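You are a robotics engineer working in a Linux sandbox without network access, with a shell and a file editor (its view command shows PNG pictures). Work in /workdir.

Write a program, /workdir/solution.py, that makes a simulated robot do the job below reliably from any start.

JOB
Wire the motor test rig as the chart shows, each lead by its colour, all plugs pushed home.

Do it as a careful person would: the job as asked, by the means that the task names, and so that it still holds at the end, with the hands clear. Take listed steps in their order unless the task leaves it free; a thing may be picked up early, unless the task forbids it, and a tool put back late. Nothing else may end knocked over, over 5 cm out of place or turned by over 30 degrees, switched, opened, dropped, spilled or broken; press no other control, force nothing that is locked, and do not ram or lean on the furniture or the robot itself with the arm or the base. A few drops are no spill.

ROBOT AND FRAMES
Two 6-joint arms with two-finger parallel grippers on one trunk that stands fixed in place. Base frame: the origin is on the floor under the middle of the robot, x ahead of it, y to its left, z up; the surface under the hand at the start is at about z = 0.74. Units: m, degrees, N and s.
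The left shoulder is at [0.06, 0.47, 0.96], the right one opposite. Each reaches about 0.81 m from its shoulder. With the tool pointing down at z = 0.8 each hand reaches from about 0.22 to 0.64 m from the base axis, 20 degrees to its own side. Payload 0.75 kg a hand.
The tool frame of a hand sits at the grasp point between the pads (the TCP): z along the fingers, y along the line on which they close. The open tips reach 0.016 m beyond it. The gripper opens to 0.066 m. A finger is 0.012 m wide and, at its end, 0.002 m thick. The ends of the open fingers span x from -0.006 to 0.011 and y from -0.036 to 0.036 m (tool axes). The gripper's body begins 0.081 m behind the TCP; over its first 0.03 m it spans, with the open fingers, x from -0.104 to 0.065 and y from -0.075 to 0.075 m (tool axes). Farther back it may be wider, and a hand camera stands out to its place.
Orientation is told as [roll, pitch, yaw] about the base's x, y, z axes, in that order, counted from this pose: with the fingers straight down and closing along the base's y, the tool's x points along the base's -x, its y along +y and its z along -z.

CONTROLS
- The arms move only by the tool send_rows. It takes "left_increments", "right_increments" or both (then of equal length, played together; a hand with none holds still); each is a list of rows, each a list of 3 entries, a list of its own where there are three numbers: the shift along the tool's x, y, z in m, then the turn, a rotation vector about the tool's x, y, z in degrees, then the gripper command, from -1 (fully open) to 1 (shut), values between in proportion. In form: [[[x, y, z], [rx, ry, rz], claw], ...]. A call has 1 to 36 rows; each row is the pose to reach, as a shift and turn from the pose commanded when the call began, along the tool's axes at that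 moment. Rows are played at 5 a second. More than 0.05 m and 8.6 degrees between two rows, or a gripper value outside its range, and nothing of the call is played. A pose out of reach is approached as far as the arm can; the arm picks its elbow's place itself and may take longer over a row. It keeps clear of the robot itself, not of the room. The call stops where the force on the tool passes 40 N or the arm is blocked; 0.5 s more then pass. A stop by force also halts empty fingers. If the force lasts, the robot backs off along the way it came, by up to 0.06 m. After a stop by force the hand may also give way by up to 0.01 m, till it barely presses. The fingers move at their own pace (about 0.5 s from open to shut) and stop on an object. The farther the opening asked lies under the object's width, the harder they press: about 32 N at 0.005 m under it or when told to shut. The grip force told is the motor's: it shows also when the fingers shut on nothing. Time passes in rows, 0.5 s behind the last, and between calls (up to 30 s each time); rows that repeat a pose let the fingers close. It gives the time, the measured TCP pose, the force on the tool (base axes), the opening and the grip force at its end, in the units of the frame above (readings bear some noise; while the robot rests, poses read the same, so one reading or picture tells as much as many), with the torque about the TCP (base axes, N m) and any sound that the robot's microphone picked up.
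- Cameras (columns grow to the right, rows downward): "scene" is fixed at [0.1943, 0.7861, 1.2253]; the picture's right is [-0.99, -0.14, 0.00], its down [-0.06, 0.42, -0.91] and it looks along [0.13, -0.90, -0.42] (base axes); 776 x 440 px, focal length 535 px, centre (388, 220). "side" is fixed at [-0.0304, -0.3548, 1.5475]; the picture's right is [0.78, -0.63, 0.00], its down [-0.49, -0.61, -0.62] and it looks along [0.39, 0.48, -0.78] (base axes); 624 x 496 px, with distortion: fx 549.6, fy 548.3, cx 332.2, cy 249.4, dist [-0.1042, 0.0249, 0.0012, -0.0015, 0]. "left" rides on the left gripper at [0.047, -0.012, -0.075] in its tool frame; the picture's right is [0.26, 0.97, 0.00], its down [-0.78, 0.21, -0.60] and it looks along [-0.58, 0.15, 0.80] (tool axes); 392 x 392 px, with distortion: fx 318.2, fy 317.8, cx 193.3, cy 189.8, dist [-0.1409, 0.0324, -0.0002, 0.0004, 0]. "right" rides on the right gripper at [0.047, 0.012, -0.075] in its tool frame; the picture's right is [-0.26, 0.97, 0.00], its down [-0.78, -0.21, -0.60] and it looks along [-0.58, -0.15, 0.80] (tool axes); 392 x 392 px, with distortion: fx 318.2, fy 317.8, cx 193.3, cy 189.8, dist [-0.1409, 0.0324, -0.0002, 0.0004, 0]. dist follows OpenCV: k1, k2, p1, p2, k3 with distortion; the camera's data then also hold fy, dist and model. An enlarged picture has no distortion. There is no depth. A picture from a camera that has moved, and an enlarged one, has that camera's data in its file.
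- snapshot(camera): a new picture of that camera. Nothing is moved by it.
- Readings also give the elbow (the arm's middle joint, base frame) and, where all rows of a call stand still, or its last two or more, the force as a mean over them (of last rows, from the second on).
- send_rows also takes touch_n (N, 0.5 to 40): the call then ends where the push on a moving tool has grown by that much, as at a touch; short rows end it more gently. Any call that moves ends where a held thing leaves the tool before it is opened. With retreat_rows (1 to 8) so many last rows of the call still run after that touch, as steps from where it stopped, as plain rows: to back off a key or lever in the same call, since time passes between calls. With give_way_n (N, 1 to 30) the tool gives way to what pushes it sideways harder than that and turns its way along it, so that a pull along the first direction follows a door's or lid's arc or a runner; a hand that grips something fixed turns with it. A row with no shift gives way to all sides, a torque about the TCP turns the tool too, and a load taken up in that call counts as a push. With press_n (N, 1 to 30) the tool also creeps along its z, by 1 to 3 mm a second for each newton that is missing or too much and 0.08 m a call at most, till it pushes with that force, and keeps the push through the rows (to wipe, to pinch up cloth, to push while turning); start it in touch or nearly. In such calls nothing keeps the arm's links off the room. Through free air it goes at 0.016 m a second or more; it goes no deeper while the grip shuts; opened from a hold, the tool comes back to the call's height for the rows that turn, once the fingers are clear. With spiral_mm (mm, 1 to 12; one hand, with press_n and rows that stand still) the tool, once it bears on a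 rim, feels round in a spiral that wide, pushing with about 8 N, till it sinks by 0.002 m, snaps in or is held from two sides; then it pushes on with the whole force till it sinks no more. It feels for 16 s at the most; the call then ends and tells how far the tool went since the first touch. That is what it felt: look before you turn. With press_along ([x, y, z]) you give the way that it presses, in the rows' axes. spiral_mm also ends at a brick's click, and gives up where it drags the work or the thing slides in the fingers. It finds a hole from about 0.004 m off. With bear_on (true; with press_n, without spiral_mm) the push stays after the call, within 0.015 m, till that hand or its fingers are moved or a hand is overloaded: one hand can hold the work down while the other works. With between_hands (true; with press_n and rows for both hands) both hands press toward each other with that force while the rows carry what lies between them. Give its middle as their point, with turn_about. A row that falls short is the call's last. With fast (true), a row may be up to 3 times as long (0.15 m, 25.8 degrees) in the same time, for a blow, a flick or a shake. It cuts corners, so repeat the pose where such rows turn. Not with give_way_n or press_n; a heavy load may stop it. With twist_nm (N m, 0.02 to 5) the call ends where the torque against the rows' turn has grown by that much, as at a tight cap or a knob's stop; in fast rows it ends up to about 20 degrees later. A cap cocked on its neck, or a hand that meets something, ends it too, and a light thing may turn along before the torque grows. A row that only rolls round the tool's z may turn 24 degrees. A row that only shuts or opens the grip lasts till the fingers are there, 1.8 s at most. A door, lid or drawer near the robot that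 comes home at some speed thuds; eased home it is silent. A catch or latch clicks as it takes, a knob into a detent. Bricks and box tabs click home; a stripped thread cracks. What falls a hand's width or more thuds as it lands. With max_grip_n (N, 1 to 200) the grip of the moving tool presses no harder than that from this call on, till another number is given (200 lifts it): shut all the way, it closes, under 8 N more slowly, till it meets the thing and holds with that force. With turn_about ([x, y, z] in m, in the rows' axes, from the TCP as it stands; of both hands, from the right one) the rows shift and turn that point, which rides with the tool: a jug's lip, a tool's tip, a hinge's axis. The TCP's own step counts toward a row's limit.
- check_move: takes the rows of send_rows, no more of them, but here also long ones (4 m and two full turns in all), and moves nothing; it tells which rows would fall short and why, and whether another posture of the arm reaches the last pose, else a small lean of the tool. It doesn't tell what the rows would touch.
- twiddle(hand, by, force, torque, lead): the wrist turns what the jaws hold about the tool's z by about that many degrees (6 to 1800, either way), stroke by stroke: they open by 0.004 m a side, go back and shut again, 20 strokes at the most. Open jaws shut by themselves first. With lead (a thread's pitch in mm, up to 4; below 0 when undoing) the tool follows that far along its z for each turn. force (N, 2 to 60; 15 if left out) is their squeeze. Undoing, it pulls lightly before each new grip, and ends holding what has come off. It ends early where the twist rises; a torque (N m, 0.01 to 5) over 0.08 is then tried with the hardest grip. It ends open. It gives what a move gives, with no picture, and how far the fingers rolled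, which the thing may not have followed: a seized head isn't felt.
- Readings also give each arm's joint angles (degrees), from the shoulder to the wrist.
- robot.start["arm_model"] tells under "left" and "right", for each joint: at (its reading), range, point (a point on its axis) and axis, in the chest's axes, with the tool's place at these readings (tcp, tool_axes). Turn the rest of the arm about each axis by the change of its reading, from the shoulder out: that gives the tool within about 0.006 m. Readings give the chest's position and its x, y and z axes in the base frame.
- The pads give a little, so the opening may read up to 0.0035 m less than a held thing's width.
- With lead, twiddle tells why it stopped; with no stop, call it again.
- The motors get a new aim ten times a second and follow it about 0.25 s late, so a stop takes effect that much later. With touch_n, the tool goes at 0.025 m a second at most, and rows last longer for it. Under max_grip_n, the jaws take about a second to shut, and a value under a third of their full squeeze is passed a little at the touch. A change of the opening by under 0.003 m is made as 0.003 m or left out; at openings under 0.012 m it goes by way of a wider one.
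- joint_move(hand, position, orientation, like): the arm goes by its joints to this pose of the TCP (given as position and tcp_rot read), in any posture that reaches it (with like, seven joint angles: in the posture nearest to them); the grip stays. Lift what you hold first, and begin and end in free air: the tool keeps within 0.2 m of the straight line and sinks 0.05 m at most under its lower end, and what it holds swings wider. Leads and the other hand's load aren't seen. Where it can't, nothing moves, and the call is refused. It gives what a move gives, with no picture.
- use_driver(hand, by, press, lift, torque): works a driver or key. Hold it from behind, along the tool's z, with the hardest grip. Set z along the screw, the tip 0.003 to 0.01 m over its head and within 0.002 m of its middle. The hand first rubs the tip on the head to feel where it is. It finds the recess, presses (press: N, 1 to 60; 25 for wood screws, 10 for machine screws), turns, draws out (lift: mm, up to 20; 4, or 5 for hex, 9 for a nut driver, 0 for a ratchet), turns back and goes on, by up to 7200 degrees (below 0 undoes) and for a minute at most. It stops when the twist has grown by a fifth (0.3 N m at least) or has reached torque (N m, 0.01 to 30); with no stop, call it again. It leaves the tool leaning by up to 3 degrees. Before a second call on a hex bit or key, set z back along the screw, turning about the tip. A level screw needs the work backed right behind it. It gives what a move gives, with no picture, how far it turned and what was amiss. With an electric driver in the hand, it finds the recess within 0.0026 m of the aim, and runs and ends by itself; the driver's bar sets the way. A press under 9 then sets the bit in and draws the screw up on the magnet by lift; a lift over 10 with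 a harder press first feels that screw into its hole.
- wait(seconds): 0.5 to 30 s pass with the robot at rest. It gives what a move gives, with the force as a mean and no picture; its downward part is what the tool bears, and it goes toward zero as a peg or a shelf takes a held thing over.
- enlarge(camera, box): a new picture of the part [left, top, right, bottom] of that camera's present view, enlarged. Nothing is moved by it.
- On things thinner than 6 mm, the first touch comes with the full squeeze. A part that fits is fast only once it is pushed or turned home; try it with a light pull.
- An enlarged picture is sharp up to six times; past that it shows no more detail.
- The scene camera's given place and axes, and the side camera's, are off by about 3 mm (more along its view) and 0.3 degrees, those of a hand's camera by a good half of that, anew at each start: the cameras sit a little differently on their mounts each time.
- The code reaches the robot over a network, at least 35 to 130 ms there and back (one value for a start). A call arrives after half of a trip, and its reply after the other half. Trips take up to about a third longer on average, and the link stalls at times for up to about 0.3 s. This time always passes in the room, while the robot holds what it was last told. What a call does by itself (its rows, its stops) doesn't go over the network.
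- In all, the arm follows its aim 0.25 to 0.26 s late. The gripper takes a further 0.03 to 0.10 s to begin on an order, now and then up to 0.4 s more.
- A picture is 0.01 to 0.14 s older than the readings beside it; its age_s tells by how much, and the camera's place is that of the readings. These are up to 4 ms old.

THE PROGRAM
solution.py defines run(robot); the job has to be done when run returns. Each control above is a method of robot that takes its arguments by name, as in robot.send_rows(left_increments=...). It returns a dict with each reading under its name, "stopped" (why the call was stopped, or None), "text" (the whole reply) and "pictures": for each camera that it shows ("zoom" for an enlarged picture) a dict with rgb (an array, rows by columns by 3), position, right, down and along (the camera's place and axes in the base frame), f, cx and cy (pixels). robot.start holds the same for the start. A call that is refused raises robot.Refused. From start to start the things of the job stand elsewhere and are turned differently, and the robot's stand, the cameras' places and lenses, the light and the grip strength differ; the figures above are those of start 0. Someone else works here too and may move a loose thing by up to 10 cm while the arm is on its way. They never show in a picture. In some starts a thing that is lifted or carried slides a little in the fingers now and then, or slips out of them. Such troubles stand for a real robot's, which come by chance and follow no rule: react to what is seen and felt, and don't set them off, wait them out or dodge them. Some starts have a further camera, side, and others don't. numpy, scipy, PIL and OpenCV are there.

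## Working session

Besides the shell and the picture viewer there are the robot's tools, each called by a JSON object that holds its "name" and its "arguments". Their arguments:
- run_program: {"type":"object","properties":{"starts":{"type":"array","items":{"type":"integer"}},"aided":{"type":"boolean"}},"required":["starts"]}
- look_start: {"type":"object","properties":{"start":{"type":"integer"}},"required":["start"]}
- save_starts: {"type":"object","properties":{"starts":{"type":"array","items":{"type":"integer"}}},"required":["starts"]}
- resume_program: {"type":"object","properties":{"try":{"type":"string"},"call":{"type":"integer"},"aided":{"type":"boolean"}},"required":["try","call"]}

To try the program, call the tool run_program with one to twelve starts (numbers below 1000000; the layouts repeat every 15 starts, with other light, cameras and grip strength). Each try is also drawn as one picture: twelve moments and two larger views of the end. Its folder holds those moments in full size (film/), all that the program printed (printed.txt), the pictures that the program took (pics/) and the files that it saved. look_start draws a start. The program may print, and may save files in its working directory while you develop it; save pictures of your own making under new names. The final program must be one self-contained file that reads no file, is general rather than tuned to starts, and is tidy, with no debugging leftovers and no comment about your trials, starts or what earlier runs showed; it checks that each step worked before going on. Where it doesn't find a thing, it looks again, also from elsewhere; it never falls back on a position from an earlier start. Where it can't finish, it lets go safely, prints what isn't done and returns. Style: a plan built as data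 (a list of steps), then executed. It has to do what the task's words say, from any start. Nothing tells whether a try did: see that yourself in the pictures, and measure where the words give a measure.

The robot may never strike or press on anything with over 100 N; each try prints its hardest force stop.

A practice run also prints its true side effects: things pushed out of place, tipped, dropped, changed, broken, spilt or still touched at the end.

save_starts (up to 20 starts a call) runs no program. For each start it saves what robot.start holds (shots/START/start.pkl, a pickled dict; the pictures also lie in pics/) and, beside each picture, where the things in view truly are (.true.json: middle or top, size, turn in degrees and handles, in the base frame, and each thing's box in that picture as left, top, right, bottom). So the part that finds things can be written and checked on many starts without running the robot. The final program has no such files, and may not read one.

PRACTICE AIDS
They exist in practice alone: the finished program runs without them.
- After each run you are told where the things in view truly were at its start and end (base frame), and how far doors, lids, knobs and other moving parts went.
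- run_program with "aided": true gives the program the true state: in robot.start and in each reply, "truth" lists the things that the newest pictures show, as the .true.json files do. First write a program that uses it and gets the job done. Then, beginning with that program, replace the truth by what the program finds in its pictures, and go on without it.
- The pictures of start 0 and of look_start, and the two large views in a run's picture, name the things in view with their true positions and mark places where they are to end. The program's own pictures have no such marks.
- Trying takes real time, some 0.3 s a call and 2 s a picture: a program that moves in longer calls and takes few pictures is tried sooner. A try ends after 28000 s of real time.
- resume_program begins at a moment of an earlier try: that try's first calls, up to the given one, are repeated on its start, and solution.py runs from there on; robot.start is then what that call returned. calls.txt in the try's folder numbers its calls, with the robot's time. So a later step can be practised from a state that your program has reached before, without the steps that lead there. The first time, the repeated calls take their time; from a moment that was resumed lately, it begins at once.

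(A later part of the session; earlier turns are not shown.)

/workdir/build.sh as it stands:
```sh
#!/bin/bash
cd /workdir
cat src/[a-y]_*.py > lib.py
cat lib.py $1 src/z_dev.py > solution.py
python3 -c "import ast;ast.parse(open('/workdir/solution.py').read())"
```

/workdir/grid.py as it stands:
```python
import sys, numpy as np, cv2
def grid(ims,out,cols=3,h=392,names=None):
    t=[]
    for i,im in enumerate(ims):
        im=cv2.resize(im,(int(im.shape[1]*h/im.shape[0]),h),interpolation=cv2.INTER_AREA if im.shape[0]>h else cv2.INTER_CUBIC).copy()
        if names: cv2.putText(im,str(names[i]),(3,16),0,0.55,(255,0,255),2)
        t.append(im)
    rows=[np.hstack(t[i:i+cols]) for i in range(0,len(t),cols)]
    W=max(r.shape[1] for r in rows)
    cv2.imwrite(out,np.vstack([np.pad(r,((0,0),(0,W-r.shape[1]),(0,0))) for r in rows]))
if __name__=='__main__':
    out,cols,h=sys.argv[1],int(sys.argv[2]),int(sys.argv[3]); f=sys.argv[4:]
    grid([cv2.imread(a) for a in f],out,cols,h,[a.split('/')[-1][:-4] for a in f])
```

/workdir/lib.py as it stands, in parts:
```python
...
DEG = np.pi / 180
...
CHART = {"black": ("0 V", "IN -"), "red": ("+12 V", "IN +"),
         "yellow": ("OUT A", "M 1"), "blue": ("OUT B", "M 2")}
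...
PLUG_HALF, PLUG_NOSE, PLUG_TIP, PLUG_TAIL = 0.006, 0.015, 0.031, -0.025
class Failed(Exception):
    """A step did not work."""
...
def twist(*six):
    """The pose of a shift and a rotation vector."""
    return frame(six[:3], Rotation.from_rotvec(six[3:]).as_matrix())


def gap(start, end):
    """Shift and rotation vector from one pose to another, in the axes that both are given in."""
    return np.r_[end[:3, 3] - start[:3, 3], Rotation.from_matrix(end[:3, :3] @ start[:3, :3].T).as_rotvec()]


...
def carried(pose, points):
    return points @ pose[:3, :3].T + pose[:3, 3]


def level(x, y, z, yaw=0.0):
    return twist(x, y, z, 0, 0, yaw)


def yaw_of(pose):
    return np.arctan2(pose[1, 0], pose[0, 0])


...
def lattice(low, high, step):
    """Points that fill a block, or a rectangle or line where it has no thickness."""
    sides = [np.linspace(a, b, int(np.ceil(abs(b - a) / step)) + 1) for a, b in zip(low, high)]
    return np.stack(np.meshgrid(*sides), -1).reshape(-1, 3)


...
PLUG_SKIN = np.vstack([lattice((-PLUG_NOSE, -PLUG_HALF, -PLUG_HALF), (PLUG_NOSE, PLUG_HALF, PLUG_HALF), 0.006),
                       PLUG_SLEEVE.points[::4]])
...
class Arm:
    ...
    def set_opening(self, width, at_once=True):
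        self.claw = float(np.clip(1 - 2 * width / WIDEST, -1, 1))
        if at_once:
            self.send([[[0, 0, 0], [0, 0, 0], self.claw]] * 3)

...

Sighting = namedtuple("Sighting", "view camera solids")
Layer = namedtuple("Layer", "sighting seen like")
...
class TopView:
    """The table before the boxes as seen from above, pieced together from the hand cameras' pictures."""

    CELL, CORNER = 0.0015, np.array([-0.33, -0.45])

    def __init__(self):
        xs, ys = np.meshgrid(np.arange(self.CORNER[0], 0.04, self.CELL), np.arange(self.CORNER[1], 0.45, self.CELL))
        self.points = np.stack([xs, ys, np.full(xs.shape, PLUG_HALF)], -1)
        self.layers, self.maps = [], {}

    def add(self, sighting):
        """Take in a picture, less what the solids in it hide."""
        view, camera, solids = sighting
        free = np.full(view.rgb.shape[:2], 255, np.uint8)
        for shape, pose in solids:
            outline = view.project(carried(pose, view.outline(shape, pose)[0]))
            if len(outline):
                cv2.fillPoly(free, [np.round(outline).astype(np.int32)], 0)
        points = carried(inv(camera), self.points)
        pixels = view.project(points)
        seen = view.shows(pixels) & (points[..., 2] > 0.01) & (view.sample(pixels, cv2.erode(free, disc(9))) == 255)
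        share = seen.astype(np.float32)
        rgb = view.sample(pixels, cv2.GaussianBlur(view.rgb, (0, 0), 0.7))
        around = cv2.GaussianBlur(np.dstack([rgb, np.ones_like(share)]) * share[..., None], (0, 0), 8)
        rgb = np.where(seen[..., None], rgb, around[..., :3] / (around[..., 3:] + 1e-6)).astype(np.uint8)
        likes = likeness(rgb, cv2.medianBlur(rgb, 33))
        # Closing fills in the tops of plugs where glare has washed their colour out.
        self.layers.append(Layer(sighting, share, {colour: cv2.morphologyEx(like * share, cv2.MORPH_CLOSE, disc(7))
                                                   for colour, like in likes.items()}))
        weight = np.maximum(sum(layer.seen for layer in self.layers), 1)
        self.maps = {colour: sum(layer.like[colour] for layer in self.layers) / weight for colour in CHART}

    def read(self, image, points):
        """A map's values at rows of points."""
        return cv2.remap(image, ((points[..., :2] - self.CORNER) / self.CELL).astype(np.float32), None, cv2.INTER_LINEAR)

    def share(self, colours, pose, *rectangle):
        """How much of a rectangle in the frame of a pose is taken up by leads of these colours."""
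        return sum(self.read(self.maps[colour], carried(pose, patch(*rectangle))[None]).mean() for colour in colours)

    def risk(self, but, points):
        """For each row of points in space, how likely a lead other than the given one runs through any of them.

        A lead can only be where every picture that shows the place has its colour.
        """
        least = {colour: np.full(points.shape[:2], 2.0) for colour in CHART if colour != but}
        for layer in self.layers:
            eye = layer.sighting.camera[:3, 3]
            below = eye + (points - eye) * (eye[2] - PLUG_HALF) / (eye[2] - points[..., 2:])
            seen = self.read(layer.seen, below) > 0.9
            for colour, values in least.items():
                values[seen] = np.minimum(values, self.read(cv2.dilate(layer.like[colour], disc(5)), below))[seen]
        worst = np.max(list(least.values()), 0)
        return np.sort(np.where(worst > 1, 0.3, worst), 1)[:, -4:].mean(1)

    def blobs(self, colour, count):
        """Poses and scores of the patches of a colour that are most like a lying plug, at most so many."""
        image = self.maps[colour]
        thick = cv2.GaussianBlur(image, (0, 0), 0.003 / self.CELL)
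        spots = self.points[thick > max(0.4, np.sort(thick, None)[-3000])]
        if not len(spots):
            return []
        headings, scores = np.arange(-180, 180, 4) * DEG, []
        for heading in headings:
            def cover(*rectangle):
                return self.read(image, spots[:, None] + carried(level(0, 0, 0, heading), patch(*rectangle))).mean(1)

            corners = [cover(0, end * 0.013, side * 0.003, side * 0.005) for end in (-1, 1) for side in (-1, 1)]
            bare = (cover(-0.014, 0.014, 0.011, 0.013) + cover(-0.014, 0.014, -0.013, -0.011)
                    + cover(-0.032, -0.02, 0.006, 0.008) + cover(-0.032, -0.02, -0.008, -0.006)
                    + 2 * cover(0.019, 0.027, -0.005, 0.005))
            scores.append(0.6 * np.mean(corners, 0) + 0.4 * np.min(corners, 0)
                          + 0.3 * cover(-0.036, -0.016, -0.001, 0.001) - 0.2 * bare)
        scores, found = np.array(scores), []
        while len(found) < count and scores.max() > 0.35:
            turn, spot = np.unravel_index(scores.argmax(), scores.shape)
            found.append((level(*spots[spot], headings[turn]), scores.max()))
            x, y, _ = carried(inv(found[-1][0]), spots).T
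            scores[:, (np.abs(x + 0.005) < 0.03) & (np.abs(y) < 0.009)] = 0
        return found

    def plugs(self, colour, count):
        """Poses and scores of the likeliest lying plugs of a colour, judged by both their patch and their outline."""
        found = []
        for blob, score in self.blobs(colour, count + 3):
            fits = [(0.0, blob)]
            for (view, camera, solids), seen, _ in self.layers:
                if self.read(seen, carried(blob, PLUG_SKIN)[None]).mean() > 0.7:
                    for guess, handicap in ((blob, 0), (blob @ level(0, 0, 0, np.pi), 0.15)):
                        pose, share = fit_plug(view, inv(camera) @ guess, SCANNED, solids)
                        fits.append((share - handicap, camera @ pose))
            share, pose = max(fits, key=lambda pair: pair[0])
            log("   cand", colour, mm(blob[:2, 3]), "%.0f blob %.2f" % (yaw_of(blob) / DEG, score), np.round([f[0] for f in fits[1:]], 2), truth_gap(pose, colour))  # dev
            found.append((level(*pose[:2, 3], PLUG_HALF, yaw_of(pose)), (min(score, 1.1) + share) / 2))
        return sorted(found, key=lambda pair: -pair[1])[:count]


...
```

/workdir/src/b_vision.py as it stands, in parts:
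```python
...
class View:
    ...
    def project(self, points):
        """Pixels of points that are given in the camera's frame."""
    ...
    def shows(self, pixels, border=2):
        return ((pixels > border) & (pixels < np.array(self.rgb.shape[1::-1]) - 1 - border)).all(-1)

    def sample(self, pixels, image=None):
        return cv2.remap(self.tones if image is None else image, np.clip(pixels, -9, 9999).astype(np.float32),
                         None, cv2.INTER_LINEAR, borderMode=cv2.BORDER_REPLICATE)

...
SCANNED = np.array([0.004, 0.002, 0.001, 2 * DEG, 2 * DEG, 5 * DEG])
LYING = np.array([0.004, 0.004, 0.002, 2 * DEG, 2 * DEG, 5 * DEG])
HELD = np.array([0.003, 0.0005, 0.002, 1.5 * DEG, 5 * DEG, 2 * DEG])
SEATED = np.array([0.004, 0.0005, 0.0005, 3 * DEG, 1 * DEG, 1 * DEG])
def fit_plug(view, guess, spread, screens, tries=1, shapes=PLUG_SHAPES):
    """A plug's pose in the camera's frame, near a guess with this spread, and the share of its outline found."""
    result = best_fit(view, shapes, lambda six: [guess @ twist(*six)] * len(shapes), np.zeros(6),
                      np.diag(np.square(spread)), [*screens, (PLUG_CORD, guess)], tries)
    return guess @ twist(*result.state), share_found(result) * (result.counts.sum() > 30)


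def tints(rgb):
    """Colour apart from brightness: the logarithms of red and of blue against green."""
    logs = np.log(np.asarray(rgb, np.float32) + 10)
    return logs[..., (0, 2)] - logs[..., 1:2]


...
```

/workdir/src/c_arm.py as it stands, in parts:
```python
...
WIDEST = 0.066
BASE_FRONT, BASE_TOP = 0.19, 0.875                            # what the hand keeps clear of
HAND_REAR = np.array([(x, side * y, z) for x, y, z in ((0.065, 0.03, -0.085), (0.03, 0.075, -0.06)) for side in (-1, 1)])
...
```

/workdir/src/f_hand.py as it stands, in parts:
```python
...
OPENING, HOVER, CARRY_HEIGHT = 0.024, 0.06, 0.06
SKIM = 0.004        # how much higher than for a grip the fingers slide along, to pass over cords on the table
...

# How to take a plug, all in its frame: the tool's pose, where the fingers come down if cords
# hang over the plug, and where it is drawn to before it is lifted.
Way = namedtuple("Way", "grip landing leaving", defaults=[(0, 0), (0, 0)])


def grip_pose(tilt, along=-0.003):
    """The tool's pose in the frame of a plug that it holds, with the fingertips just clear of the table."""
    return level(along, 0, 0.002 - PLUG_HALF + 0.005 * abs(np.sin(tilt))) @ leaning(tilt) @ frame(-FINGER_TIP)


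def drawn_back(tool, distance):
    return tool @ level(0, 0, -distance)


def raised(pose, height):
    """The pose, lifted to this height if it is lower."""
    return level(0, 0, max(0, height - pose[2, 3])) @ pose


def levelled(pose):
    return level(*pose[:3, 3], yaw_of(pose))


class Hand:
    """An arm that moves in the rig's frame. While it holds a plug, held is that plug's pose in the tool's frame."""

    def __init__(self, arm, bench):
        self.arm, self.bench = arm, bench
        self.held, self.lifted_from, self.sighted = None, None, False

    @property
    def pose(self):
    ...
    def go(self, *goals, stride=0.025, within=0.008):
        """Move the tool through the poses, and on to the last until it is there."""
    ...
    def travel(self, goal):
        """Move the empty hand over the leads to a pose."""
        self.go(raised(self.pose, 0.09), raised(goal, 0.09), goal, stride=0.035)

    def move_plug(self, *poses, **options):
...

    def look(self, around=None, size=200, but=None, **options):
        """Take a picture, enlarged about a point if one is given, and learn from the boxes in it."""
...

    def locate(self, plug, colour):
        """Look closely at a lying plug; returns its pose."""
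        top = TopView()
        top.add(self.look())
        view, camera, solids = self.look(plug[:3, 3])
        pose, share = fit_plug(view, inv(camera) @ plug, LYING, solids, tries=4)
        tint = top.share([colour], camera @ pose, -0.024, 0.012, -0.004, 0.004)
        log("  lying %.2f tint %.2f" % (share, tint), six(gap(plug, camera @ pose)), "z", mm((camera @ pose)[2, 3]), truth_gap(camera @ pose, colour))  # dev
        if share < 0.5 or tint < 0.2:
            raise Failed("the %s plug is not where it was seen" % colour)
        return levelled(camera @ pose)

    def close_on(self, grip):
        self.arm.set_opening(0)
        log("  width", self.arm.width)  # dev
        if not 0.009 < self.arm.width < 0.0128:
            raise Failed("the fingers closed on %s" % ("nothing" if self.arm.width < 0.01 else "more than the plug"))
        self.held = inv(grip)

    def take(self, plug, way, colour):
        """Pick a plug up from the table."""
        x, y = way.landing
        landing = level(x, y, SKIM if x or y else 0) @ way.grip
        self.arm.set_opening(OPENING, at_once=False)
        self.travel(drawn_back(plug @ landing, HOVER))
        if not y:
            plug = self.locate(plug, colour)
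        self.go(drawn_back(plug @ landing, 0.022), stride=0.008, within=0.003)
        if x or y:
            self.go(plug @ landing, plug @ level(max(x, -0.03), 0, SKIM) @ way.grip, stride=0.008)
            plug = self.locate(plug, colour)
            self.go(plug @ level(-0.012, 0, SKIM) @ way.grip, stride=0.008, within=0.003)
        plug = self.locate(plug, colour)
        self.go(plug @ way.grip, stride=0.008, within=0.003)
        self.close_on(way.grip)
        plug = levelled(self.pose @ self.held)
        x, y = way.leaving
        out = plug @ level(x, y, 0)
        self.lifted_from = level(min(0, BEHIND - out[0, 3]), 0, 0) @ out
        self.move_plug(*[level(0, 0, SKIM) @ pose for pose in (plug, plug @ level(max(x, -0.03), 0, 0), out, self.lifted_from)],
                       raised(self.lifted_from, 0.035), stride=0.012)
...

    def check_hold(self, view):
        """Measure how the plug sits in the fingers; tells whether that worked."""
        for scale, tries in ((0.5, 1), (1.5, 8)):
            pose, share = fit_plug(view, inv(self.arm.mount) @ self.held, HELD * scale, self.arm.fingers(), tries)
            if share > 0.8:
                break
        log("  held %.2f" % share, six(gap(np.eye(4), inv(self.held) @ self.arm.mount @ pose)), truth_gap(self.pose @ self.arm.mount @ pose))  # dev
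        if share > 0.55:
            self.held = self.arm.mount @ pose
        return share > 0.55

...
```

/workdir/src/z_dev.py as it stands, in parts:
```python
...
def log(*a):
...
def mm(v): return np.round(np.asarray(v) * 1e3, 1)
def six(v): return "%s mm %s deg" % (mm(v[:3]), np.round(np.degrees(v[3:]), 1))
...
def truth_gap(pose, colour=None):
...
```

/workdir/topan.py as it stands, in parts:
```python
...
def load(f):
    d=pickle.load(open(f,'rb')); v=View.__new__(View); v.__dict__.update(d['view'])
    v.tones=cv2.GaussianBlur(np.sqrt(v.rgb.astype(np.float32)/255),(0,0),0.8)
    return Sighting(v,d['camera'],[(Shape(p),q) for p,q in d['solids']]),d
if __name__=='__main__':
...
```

```bash
cd /workdir && sed -i 's/BASE_FRONT, BASE_TOP = 0.19, 0.875                            #/BASE_FRONT, BASE_TOP = 0.185, 0.875                           #/' src/c_arm.py && cat > src/e_topview.py <<'E'


# ---------------------------------------------------------------- the leads on the table

Sighting = namedtuple("Sighting", "view camera solids")
Layer = namedtuple("Layer", "sighting seen like wide")


def ramp(value, low, high):
    return np.clip((value - low) / (high - low), 0, 1)


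def patch(x0, x1, y0, y1):
    return lattice((x0, y0, 0), (x1, y1, 0), 0.002)


def disc(size):
    return cv2.getStructuringElement(cv2.MORPH_ELLIPSE, (size, size))


def likeness(rgb, ground):
    """How much each pixel looks like each lead, from 0 to 1, where the bare mat would have the ground's colour."""
    red, blue = np.moveaxis(tints(rgb) - tints(ground), -1, 0)
    chroma, hue = np.hypot(red, blue), np.degrees(np.arctan2(blue, red))
    like = {"red": ramp(chroma, 0.3, 0.5) * ramp(np.abs(hue - 3), 30, 20),
            "yellow": ramp(chroma, 0.18, 0.32) * ramp(np.abs(hue + 70), 40, 30),
            "blue": ramp(chroma, 0.15, 0.3) * ramp(np.abs(hue - 105), 35, 22)}
    darker = np.log((ground[..., 1] + 10.0) / (rgb[..., 1] + 10.0))
    like["black"] = ramp(darker + np.minimum(red, darker), 0.27, 0.47) * ramp(sum(like.values()), 0.7, 0.3)
    return {colour: values.astype(np.float32) for colour, values in like.items()}


def on_mat(rgb, seen):
    """Which cells of a picture from above lie on the mat, whether bare or under a lead."""
    usual = np.median(rgb[seen], 0)
    bare = (norm(tints(rgb) - tints(usual), axis=-1) < 0.14) & (rgb[..., 1] > 0.4 * usual[1])
    bare = cv2.morphologyEx((bare | ~seen).astype(np.uint8), cv2.MORPH_OPEN, disc(7))
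    return cv2.morphologyEx(bare, cv2.MORPH_CLOSE, disc(33)) > 0


def runs_through(like):
    """How much each cell lies on a straight stretch of a lead that is seen on both sides of it."""
    wide, results = cv2.dilate(like, disc(3)), []
    for angle in np.arange(16) * np.pi / 16:
        kernel = np.zeros((19, 19), np.uint8)
        kernel[tuple(9 + np.round(np.outer([np.sin(angle), np.cos(angle)], [-8, -5, 5, 8])).astype(int))] = 1
        results.append(cv2.erode(wide, kernel))
    return np.max(results, 0)


class TopView:
    """The table before the boxes as seen from above, pieced together from the hand cameras' pictures."""

    CELL, CORNER = 0.0015, np.array([-0.35, -0.45])

    def __init__(self):
        xs, ys = np.meshgrid(np.arange(self.CORNER[0], 0.04, self.CELL), np.arange(self.CORNER[1], 0.45, self.CELL))
        self.points = np.stack([xs, ys, np.full(xs.shape, PLUG_HALF)], -1)
        self.layers, self.maps = [], dict.fromkeys(CHART, np.zeros(xs.shape, np.float32))
        self.sums = {colour: np.zeros((2, *xs.shape), np.float32) for colour in CHART}

    def add(self, sighting):
        """Take in a picture, less what the solids in it hide."""
        view, camera, solids = sighting
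        free = np.full(view.rgb.shape[:2], 255, np.uint8)
        for shape, pose in solids:
            outline = view.project(carried(pose, view.outline(shape, pose)[0]))
            if len(outline):
                cv2.fillPoly(free, [np.round(outline).astype(np.int32)], 0)
        points = carried(inv(camera), self.points)
        pixels = view.project(points)
        seen = view.shows(pixels) & (points[..., 2] > 0.01) & (view.sample(pixels, cv2.erode(free, disc(9))) == 255)
        if not seen.any():
            return
        rgb = view.sample(pixels, cv2.GaussianBlur(view.rgb, (0, 0), 0.7))
        mat = (seen & on_mat(rgb, seen)).astype(np.float32)
        around = cv2.GaussianBlur(np.dstack([rgb, np.ones_like(mat)]) * mat[..., None], (0, 0), 8)
        rgb = np.where(mat[..., None], rgb, around[..., :3] / (around[..., 3:] + 1e-6)).astype(np.uint8)
        likes = {colour: like * mat for colour, like in likeness(rgb, cv2.medianBlur(rgb, 33)).items()}
        wide = {}
        for colour, like in likes.items():
            others = sum(values for other, values in likes.items() if other not in (colour, "black"))
            weight = seen * ramp(cv2.dilate(others, np.ones((5, 5))), 0.7, 0.3)
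            # Closing fills in the tops of plugs where glare has washed their colour out.
            filled = cv2.morphologyEx(like * weight, cv2.MORPH_CLOSE, disc(7))
            self.sums[colour] += filled, np.maximum(weight, filled)
            self.maps[colour] = self.sums[colour][0] / np.maximum(self.sums[colour][1], 1)
            wide[colour] = cv2.dilate(filled, disc(5))
        self.layers.append(Layer(sighting, seen.astype(np.float32), likes, wide))

    def read(self, image, points):
        """A map's values at rows of points."""
        return cv2.remap(image, ((points[..., :2] - self.CORNER) / self.CELL).astype(np.float32), None, cv2.INTER_LINEAR)

    def share(self, colours, pose, *rectangle):
        """How much of a rectangle in the frame of a pose is taken up by leads of these colours."""
        return sum(self.read(self.maps[colour], carried(pose, patch(*rectangle))[None]).mean() for colour in colours)

    def risk(self, but, points):
        """For each row of points in space, how likely a lead other than the given one runs through any of them.

        A lead can only be where every picture that shows the place has its colour.
        """
        least = {colour: np.full(points.shape[:2], 2.0) for colour in CHART if colour != but}
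        for layer in self.layers:
            eye = layer.sighting.camera[:3, 3]
            below = eye + (points - eye) * (eye[2] - PLUG_HALF) / (eye[2] - points[..., 2:])
            seen = self.read(layer.seen, below) > 0.9
            for colour, values in least.items():
                values[seen] = np.minimum(values, self.read(layer.wide[colour], below))[seen]
        worst = np.max(list(least.values()), 0)
        return np.sort(np.where(worst > 1, 0.3, worst), 1)[:, -4:].mean(1)

    def crossings(self):
        """For each pair of leads, how plainly the first is seen to run over the second, from 0 to 1."""
        over = dict.fromkeys(permutations(CHART, 2), 0.0)
        for layer in self.layers:
            through = {colour: runs_through(like) for colour, like in layer.like.items()}
            for a, b in over:
                over[a, b] += (through[a] * through[b] * (layer.like[a] - layer.like[b])).sum()
        log("over", {k: round(float(v), 1) for k, v in over.items() if v > 0.2})  # dev
        return {pair: ramp(value, 1, 4) for pair, value in over.items()}

    def blobs(self, colour, count, doubted=()):
        """Poses and scores of the patches of a colour that are most like a lying plug, at most so many.

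        Patches score less where they agree with doubted poses.
        """
        image = self.maps[colour]
        thick = cv2.GaussianBlur(image, (0, 0), 0.003 / self.CELL)
        spots = self.points[thick > max(0.35, np.sort(thick, None)[-2000])]
        if not len(spots):
            return []
        headings, scores = np.arange(-180, 180, 4) * DEG, []
        for heading in headings:
            def cover(*rectangle):
                return self.read(image, spots[:, None] + carried(level(0, 0, 0, heading), patch(*rectangle))).mean(1)

            corners = [cover(0, end * 0.015, side * 0.003, side * 0.005) for end in (-1, 1) for side in (-1, 1)]
            bare = (cover(-0.014, 0.014, 0.011, 0.013) + cover(-0.014, 0.014, -0.013, -0.011)
                    + cover(-0.03, -0.018, 0.006, 0.008) + cover(-0.03, -0.018, -0.008, -0.006)
                    + 2 * cover(0.018, 0.026, -0.005, 0.005))
            doubt = sum((norm(spots - pose[:3, 3], axis=1) < 0.02) * (np.cos(heading - yaw_of(pose)) > 0) for pose in doubted)
            scores.append((0.6 * np.mean(corners, 0) + 0.4 * np.min(corners, 0) + 0.3 * cover(-0.036, -0.016, -0.001, 0.001)
                           - 0.2 * bare) * (0.6 + 0.4 * 0.6 ** doubt))
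        scores, found = np.array(scores), []
        while len(found) < count and scores.max() > 0.35:
            turn, spot = np.unravel_index(scores.argmax(), scores.shape)
            found.append((level(*spots[spot], headings[turn]), scores.max()))
            x, y, _ = carried(inv(found[-1][0]), spots).T
            scores[:, (np.abs(x + 0.005) < 0.03) & (np.abs(y) < 0.009)] = 0
        return found

    def plugs(self, colour, count, doubted=()):
        """Poses and scores of the likeliest lying plugs of a colour, judged by both their patch and their outline."""
        found = []
        for blob, score in self.blobs(colour, count + 2, doubted):
            fits = [(0.3, blob)]
            for (view, camera, solids), seen, _, _ in self.layers:
                if self.read(seen, carried(blob, PLUG_SKIN)[None]).mean() > 0.7 and max(share for share, _ in fits) < 0.8:
                    pose, share = fit_plug(view, inv(camera) @ blob, SCANNED, solids, tries=6 if score > 0.55 else 1)
                    fits.append((share, camera @ pose))
            share, pose = max(fits, key=lambda pair: pair[0])
            log("   cand", colour, mm(blob[:2, 3]), "%.0f blob %.2f" % (yaw_of(blob) / DEG, score), np.round([f[0] for f in fits[1:]], 2), truth_gap(pose, colour))  # dev
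            found.append((level(*pose[:2, 3], PLUG_HALF, yaw_of(pose)), 0.6 * score + 0.4 * share))
        return sorted(found, key=lambda pair: -pair[1])[:count]
E
sed -i 's/^SCANNED = .*/SCANNED = np.array([0.005, 0.002, 0.001, 2 * DEG, 2 * DEG, 7 * DEG])/' src/b_vision.py
./build.sh /dev/null
cat > dettest.py <<'E'
"""offline test of TopView.blobs / plugs on saved scans"""
from topan import *
import os,time,builtins
def seqs(run):
    out=[]
    for f in sorted(glob.glob(run+'/tops/*.pkl'),key=lambda f:int(os.path.basename(f)[:-4])):
        s,d=load(f)
        if d['n']==1: out.append([])
        out[-1].append((os.path.basename(f)[:-4],s,d))
    return out
def loose(d,c): return [level(0,0,0)@p for p in d['truth'][c] if p[2,3]<.025]
def picture(top):
    cls = sum(top.maps[c][..., None] * np.array(k) for c, k in dict(red=(0, 0, 255), yellow=(0, 255, 255), blue=(255, 80, 0), black=(255, 255, 255)).items()).clip(0, 255).astype(np.uint8)
    cls[sum(l.seen for l in top.layers) == 0] = 60
    return np.ascontiguousarray(cls.transpose(1, 0, 2)[::-1, ::-1])
if __name__=='__main__':
  T,F=[],[]
  for run in sys.argv[1:]:
    for q,seq in enumerate(seqs(run)):
        top=TopView()
        for k,(name,s,d) in enumerate(seq[:6]):
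            top.add(s)
            if k not in (0,min(len(seq),6)-1): continue
            if q==0 and k==5:
                builtins.log=print; top.crossings(); builtins.log=lambda *a:None
            for c in CHART:
                if set(CHART[c])<=d['filled']: continue
                truth=[p for _,_,dd in seq for p in loose(dd,c)]
                for b,sc in top.plugs(c,3):
                    g=min((gap(t,b) for t in truth),key=lambda g:norm(g[:2]),default=np.ones(6))
                    (T if norm(g[:2])<.014 else F).append((sc,run[-7:],name,k,c,np.round(b[:2,3]*1e3),np.round(g[:2]*1e3),round((g[5]/DEG+90)%180-90)))
  T.sort(key=lambda t:t[0]);F.sort(key=lambda t:-t[0])
  print(len(T),len(F),np.percentile([t[0] for t in T],[5,10,25,50,75]), 'yaw err',np.percentile([abs(t[-1]) for t in T],[50,90,100]))
  for t in T[:16]: print('T %.2f'%t[0],*t[1:])
  for t in F[:14]: print('F %.2f'%t[0],*t[1:])
E
export OMP_NUM_THREADS=1; time python3 dettest.py runs/014_start0 runs/014_start12 runs/014_start13
```

```text
over {}
over {}
over {}
167 248 [0.64730781 0.76375792 0.95643582 1.0437754  1.08519577] yaw err [ 1.   2.4 40. ]
T 0.44 start12 200 2 blue [-81.  -4.] [ 5. -6.] 40
T 0.53 start12 038 0 blue [-137.  -31.] [-10.   5.] -1
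T 0.54 _start0 253 2 yellow [ -98. -226.] [-4.  0.] 6
T 0.55 start12 440 0 yellow [-111. -157.] [ 7. 10.] -7
T 0.58 start13 486 5 black [-108. -137.] [-2.  5.] 1
T 0.61 start12 038 0 red [-156.  198.] [-11.  -5.] 3
T 0.61 start12 070 0 blue [-90.   5.] [-2.  3.] 3
T 0.62 start12 122 2 blue [-95.   8.] [-8.  6.] -1
T 0.64 start12 070 0 red [-155.  198.] [-10.  -6.] 0
T 0.68 start12 070 0 red [-120.  158.] [-0. -0.] 0
T 0.68 start13 072 0 yellow [ -85. -206.] [1. 0.] -5
T 0.71 start13 025 0 yellow [ -83. -230.] [-0. -0.] -1
T 0.71 start13 083 5 yellow [ -85. -205.] [1. 1.] -3
T 0.71 start13 037 5 yellow [ -81. -229.] [1. 0.] 0
T 0.75 start12 322 0 blue [-121.  -28.] [-0.  0.] 0
T 0.75 start13 040 0 yellow [ -82. -229.] [0. 1.] 1
F 0.64 start13 204 0 black [-152. -103.] [-13.  -7.] 2
F 0.60 _start0 447 2 yellow [ -71. -208.] [ 93. -79.] -44
F 0.55 start13 526 5 black [-115. -131.] [-10.  11.] 8
F 0.54 start12 036 5 black [-249.  374.] [-160.  264.] -16
F 0.54 start13 702 5 black [-116. -131.] [-10.  11.] 8
F 0.53 start12 081 5 black [-160.  374.] [-89. 300.] 43
F 0.53 _start0 038 0 red [-149.  192.] [-21.   0.] 1
F 0.53 _start0 082 5 black [-155.  107.] [-14.  51.] -6
F 0.52 _start0 248 0 yellow [-163. -188.] [-53. -10.] -2
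F 0.52 _start0 253 2 yellow [-163. -193.] [-54. -16.] -2
F 0.52 start13 372 0 red [-168.  214.] [-50. -23.] 1
F 0.52 start13 667 5 black [-116. -131.] [-10.  11.] 8
F 0.52 start13 563 5 black [-116. -131.] [-10.  12.] 7
F 0.51 start13 242 5 red [-138.  167.] [-38. -22.] 1/workdir/lib.py:722: RuntimeWarning: overflow encountered in multiply
  over[a, b] += (through[a] * through[b] * (layer.like[a] - layer.like[b])).sum()
/workdir/lib.py:722: RuntimeWarning: invalid value encountered in multiply
  over[a, b] += (through[a] * through[b] * (layer.like[a] - layer.like[b])).sum()

real	4m17.265s
user	4m10.697s
sys	0m1.222s
```

```bash
cd /workdir && sed -i 's/results.append(cv2.erode(wide, kernel))/results.append(cv2.erode(wide, kernel, borderType=cv2.BORDER_REPLICATE))/' src/e_topview.py && ./build.sh /dev/null && cat > survtest.py <<'E'
from dettest import *
ims=[]
for run in sys.argv[1:]:
    top=TopView()
    fs=sorted(glob.glob(run+'/tops/*.pkl'),key=lambda f:int(os.path.basename(f)[:-4]))
    for k,f in enumerate(fs):
        s,d=load(f)
        if k and d['n']==1: break
        top.add(s)
    builtins.log=lambda *a:print(run[-7:],*a); top.crossings(); builtins.log=lambda *a:None
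    ims.append(picture(top))
grid(ims,'v/a.png',2,390,sys.argv[1:])
E
time python3 survtest.py runs/014_start0 runs/014_start12 runs/014_start13
```

```text
_start0 over {('red', 'black'): 102.8, ('yellow', 'black'): 4.2}
start12 over {('red', 'black'): 342.5, ('yellow', 'black'): 5.9, ('blue', 'black'): 143.1}
start13 over {('red', 'black'): 219.0, ('yellow', 'black'): 1.2, ('blue', 'black'): 7.7, ('blue', 'yellow'): 1.1}
real	0m1.946s
user	0m1.964s
sys	0m0.150s
```

View /workdir/v/a.png

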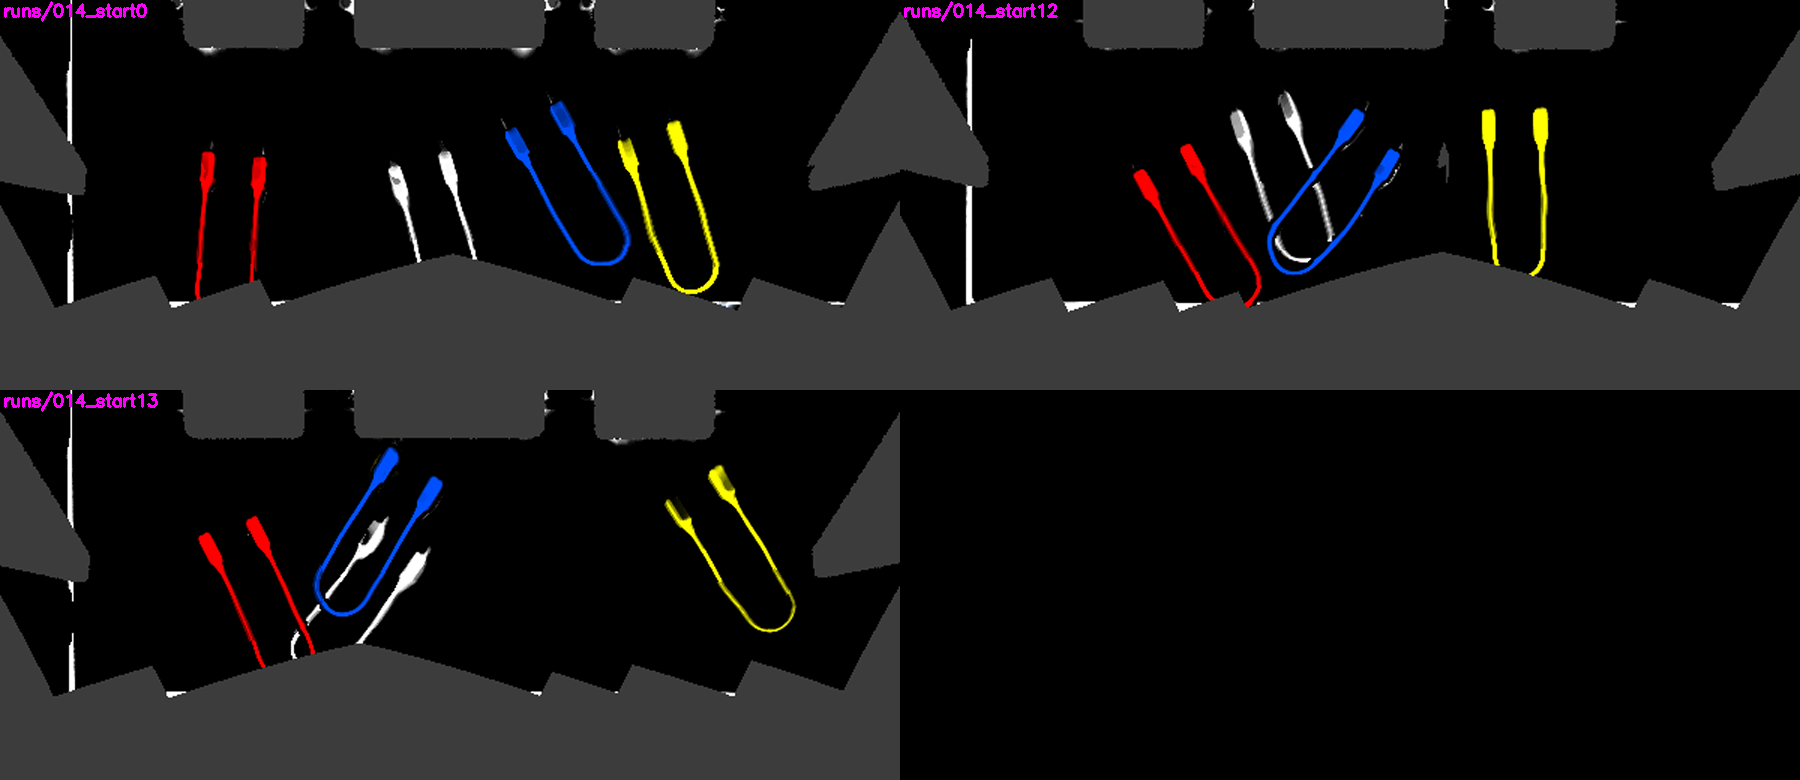

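```bash
cd /workdir && cat > t8.py <<'E'
from dettest import *
ims=[]
for f,(x,y) in (('014_start13/tops/032',(-.17,.12)),('014_start13/tops/031',(-.17,.12)),('014_start13/tops/035',(-.17,.12)),('014_start12/tops/030',(-.16,.05)),('014_start12/tops/032',(-.16,.05))):
    if not os.path.exists('runs/'+f+'.pkl'): continue
    s,d=load('runs/'+f+'.pkl'); top=TopView(); top.add(s); L=top.layers[0]
    i,j=np.round((np.array([x,y])-top.CORNER)/top.CELL).astype(int)
    rgb=s.view.sample(s.view.project(carried(inv(s.camera),top.points)),s.view.rgb)[...,::-1]
    cls=sum(L.like[c][..., None] * np.array(k) for c, k in dict(red=(0, 0, 255), yellow=(0, 255, 255), blue=(255, 80, 0), black=(255, 255, 255)).items()).clip(0,255).astype(np.uint8)
    for im in (rgb,cls): ims.append(cv2.resize(np.ascontiguousarray(im[j-40:j+40,i-40:i+40].transpose(1,0,2)[::-1,::-1]),(480,480),interpolation=cv2.INTER_NEAREST))
grid(ims,'v/a.png',4,480)
E
python3 t8.py
```

```text
(no output)
```

View /workdir/v/a.png

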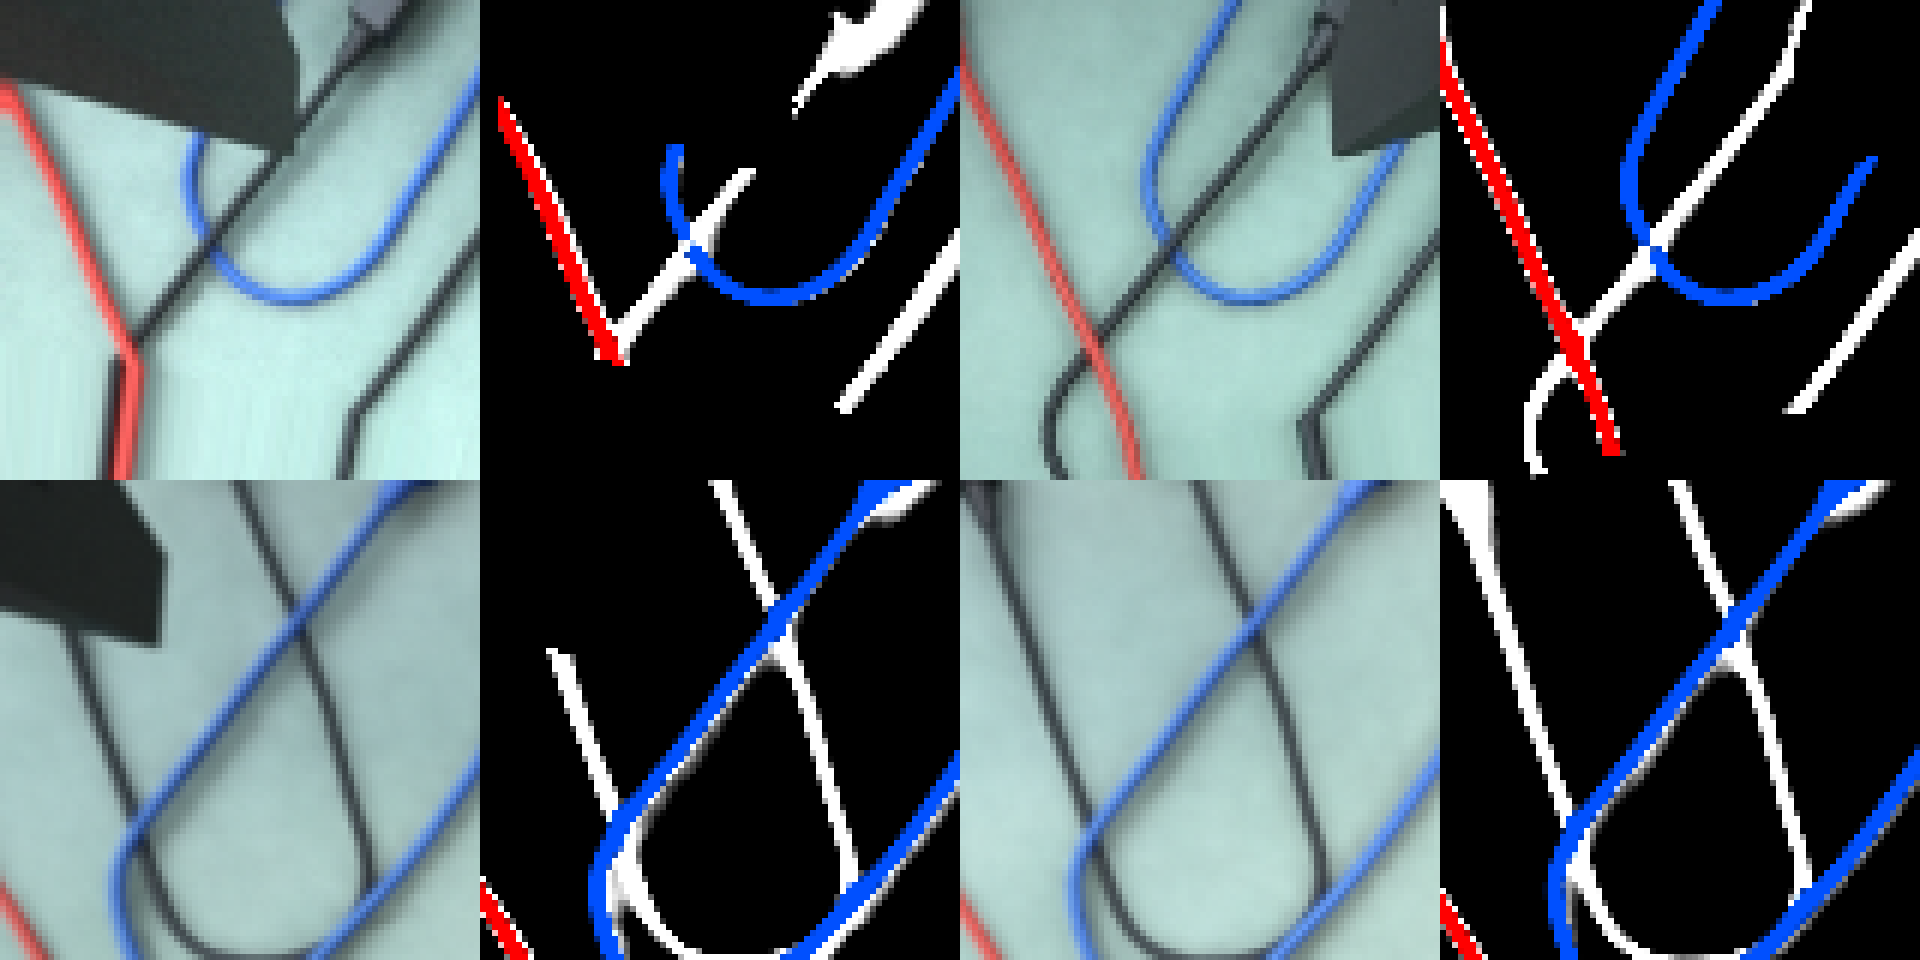

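```bash
cd /workdir && python3 - <<'E'
p='src/e_topview.py'; s=open(p).read()
s=s.replace(s[s.index("def runs_through(like):"):s.index("class TopView:")],'''def breaks(mask):
    """The cells that lie between two pieces of a mask."""
    count, labels, stats, _ = cv2.connectedComponentsWithStats(mask.astype(np.uint8), connectivity=4)
    return sum(cv2.dilate((labels == k).astype(np.uint8), disc(13)) for k in range(1, count) if stats[k, -1] > 20) > 1


''')
s=s.replace('"sighting seen like wide"','"sighting seen cores wide"')
old=s[s.index("        likes = {colour: like * mat"):s.index("    def read(self")]
new='''        ground = cv2.medianBlur(rgb, 33)
        likes, vivid, cores, wide = likeness(rgb, ground), np.ptp(rgb / (ground + 1.0), axis=-1), {}, {}
        for colour, like in likes.items():
            others = sum(values for other, values in likes.items() if other not in (colour, "black"))
            weight = seen * ramp(cv2.dilate(others, np.ones((5, 5))), 0.7, 0.3)
            cores[colour] = like * weight * mat > 0.5
            if colour != "black" and cores[colour].any():
                cores[colour] &= vivid > 0.6 * np.median(vivid[cores[colour]])
            # Closing fills in the tops of plugs where glare has washed their colour out.
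            filled = cv2.morphologyEx(like * weight * mat, cv2.MORPH_CLOSE, disc(7))
            self.sums[colour] += filled, np.maximum(weight, filled)
            self.maps[colour] = self.sums[colour][0] / np.maximum(self.sums[colour][1], 1)
            wide[colour] = cv2.dilate(filled, disc(5))
        self.layers.append(Layer(sighting, seen.astype(np.float32), cores, wide))

'''
s=s.replace(old,new)
old=s[s.index("    def crossings(self):"):s.index("    def blobs(self")]
new='''    def crossings(self):
        """The pairs of leads of which the first runs over the second.

        The lower lead is seen broken there. So is the black one beside any colour, so its breaks count for less.
        """
        votes = {(upper, lower): (1 if lower == "black" else 2) * sum(
            (breaks(layer.cores[lower]) & layer.cores[upper]).any() for layer in self.layers)
            for upper, lower in permutations(CHART, 2)}
        log("over", {k: int(v) for k, v in votes.items() if v})  # dev
        return {pair for pair in votes if votes[pair] > votes[pair[::-1]]}

'''
s=s.replace(old,new)
open(p,'w').write(s)
E
./build.sh /dev/null; python3 survtest.py runs/014_start0 runs/014_start12 runs/014_start13
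```

```text
_start0 over {}
start12 over {('blue', 'black'): 2}
start13 over {('black', 'blue'): 4, ('red', 'black'): 1, ('blue', 'black'): 2}
```

```bash
cd /workdir && python3 topan.py runs/014_start13/tops/{025,027,040,072,074,139}.pkl runs/014_start12/tops/{036,032}.pkl runs/014_start0/tops/{025,027,029}.pkl
```

```text
025 yellow [254. 254. 223.] [191. 225. 217.] chroma 0.18 hue -30 dark -0.12
025 yellow [254. 253. 172.] [168. 198. 178.] chroma 0.31 hue -59 dark -0.23
027 yellow [255. 255. 226.] [202. 241. 222.] chroma 0.17 hue -12 dark -0.05
040 yellow [250. 249. 221.] [181. 214. 204.] chroma 0.18 hue -23 dark -0.15
040 yellow [247. 245. 165.] [158. 186. 169.] chroma 0.33 hue -60 dark -0.26
072 yellow [255. 254. 181.] [197. 237. 224.] chroma 0.32 hue -56 dark -0.07
074 yellow [253. 253. 190.] [207.  248.5 233. ] chroma 0.27 hue -50 dark -0.02
139 black [ 95. 104. 113.] [112.  138.5 140.5] chroma 0.13 hue 29 dark 0.26
139 black [ 88.  94. 101.] [130. 159. 158.] chroma 0.15 hue 29 dark 0.49
139 blue [ 58.  90. 165.] [ 74.5  97.5 108. ] chroma 0.49 hue 107 dark 0.07
139 blue [ 88. 133. 225.] [111.  138.  148.5] chroma 0.46 hue 112 dark 0.03
032 black [136. 148. 156.] [154. 180. 179.] chroma 0.09 hue 39 dark 0.18
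032 black [124. 133. 143.] [154.  178.5 175. ] chroma 0.11 hue 49 dark 0.28
032 blue [122. 167. 254.] [164. 190. 196.] chroma 0.40 hue 113 dark 0.12
025 yellow [255. 255. 193.] [178. 212. 202.] chroma 0.28 hue -53 dark -0.18
027 yellow [255. 255. 195.] [195. 235. 220.] chroma 0.26 hue -47 dark -0.08
027 yellow [255. 255. 179.] [188. 227. 210.] chroma 0.32 hue -56 dark -0.11
027 blue [179. 226. 255.] [196. 236. 237.] chroma 0.12 hue 112 dark 0.04
029 black [162. 177. 189.] [187. 225. 223.] chroma 0.12 hue 37 dark 0.23
029 blue [160. 204. 255.] [188.5 227.  227. ] chroma 0.22 hue 104 dark 0.10
029 blue [126. 180. 255.] [173. 210. 209.] chroma 0.37 hue 114 dark 0.15
```

View /workdir/v/a.png

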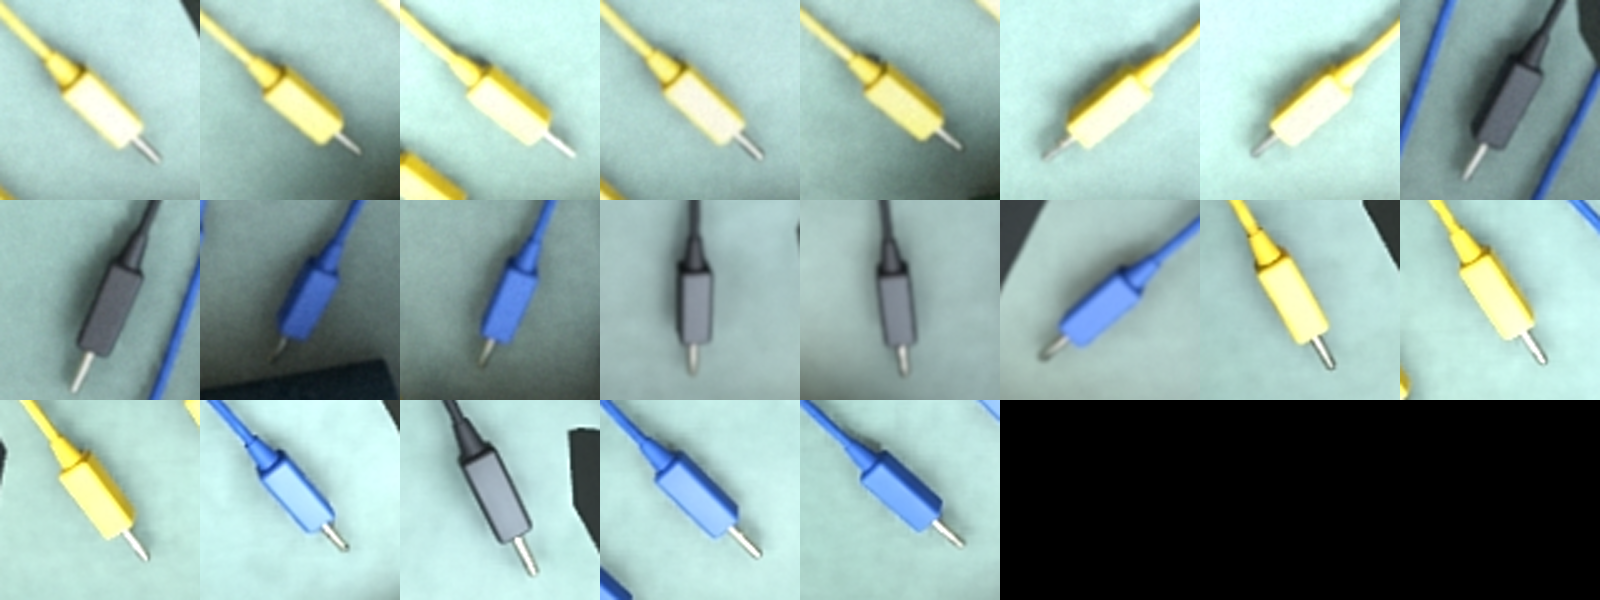

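```bash
cd /workdir && python3 - <<'E'
p='src/e_topview.py'; s=open(p).read()
old=s[s.index("    like = {\"red\": ramp(chroma"):s.index("    like[\"black\"] =")]
new='''    darker = np.log((ground[..., 1] + 10.0) / (rgb[..., 1] + 10.0))
    glaring = ramp(chroma, 0.1, 0.16) * ramp(np.abs(hue + 45), 45, 35) * ramp(darker, 0.06, 0)
    like = {"red": ramp(chroma, 0.3, 0.5) * ramp(np.abs(hue - 3), 30, 20),
            "yellow": np.maximum(ramp(chroma, 0.18, 0.32) * ramp(np.abs(hue + 70), 40, 30), glaring),
            "blue": ramp(chroma, 0.15, 0.3) * ramp(np.abs(hue - 105), 35, 22)}
'''
s=s.replace(old,new); open(p,'w').write(s)

p='src/b_vision.py'; s=open(p).read()
s=s.replace("HELD = np.array(","PROPPED = np.array([0.005, 0.004, 0.006, 15 * DEG, 12 * DEG, 6 * DEG])\nHELD = np.array(")
open(p,'w').write(s)

p='src/f_hand.py'; s=open(p).read()
old=s[s.index("# How to take a plug"):s.index("def grip_pose")]
new='''# How to take a plug, all in its frame: the tool's pose, where the fingers come down if cords
# hang over the plug, and where it is drawn to before it is lifted.
Way = namedtuple("Way", "grip landing leaving")


'''
s=s.replace(old,new)
old=s[s.index("    def locate(self"):s.index("    def check_hold")]
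new='''    def locate(self, plug, colour):
        """Look closely at a plug that lies flat on the table or else propped on a cord; returns its pose."""
        top = TopView()
        top.add(self.look())
        view, camera, solids = self.look(plug[:3, 3])
        pose, share = fit_plug(view, inv(camera) @ plug, LYING, solids, tries=4)
        found = levelled(camera @ pose)
        if share < 0.8:
            if fit_plug(view, inv(camera) @ found @ level(0, 0, 0, np.pi), LYING, solids, tries=3)[1] > max(share + 0.1, 0.7):
                raise Failed("the %s plug lies the other way round" % colour)
            pose, other = fit_plug(view, inv(camera) @ plug, PROPPED, solids, tries=10)
            log("  flat %.2f propped %.2f" % (share, other), six(gap(np.eye(4), inv(plug) @ camera @ pose)))  # dev
            if other > share + 0.12:
                found, share = raised(unrolled(camera @ pose), PLUG_HALF), other
        tint = top.share([colour], found, -0.024, 0.012, -0.004, 0.004)
        log("  lying %.2f tint %.2f" % (share, tint), six(gap(plug, found)), "z", mm(found[2, 3]), truth_gap(found, colour))  # dev
        if share < 0.5 or tint < 0.2:
            raise Failed("the %s plug is not where it was seen" % colour)
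        return found

    def close_on(self, grip):
        self.arm.set_opening(0)
        log("  width", self.arm.width)  # dev
        if not 0.009 < self.arm.width < 0.0128:
            raise Failed("the fingers closed on %s" % ("nothing" if self.arm.width < 0.01 else "more than the plug"))
        self.held = inv(grip)

    def take(self, plug, way, colour):
        """Pick a plug up from the table."""
        x, y = way.landing
        landing = level(x, y, SKIM if x or y else 0) @ way.grip
        self.arm.set_opening(OPENING, at_once=False)
        self.travel(drawn_back(plug @ landing, HOVER))
        if not y:
            plug = self.locate(plug, colour)
        if x or y:
            flat = levelled(plug)
            self.go(drawn_back(flat @ landing, 0.022), stride=0.008, within=0.003)
            self.go(flat @ landing, flat @ level(max(x, -0.03), 0, SKIM) @ way.grip, stride=0.008)
            plug = self.locate(plug, colour)
            self.go(levelled(plug) @ level(-0.012, 0, SKIM) @ way.grip, stride=0.008, within=0.003)
        else:
            self.go(drawn_back(plug @ way.grip, 0.022), stride=0.008, within=0.003)
        plug = self.locate(plug, colour)
        self.go(plug @ way.grip, stride=0.008, within=0.003)
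        self.close_on(way.grip)
        plug = levelled(self.pose @ self.held)
        self.lifted_from = plug @ level(*way.leaving, 0)
        slide = plug, plug @ level(max(way.leaving[0], x, -0.03), 0, 0), self.lifted_from
        self.move_plug(*[level(0, 0, SKIM) @ pose for pose in slide], raised(self.lifted_from, 0.035), stride=0.012)
        self.check_hold(self.look((self.pose @ self.held)[:3, 3]).view)

'''
s=s.replace(old,new)
s=s.replace('''class Hand:''','''def unrolled(pose):
    return levelled(pose) @ twist(0, 0, 0, 0, -np.arcsin(pose[2, 0]), 0)


class Hand:''')
open(p,'w').write(s)
E
```

```text
(no output)
```

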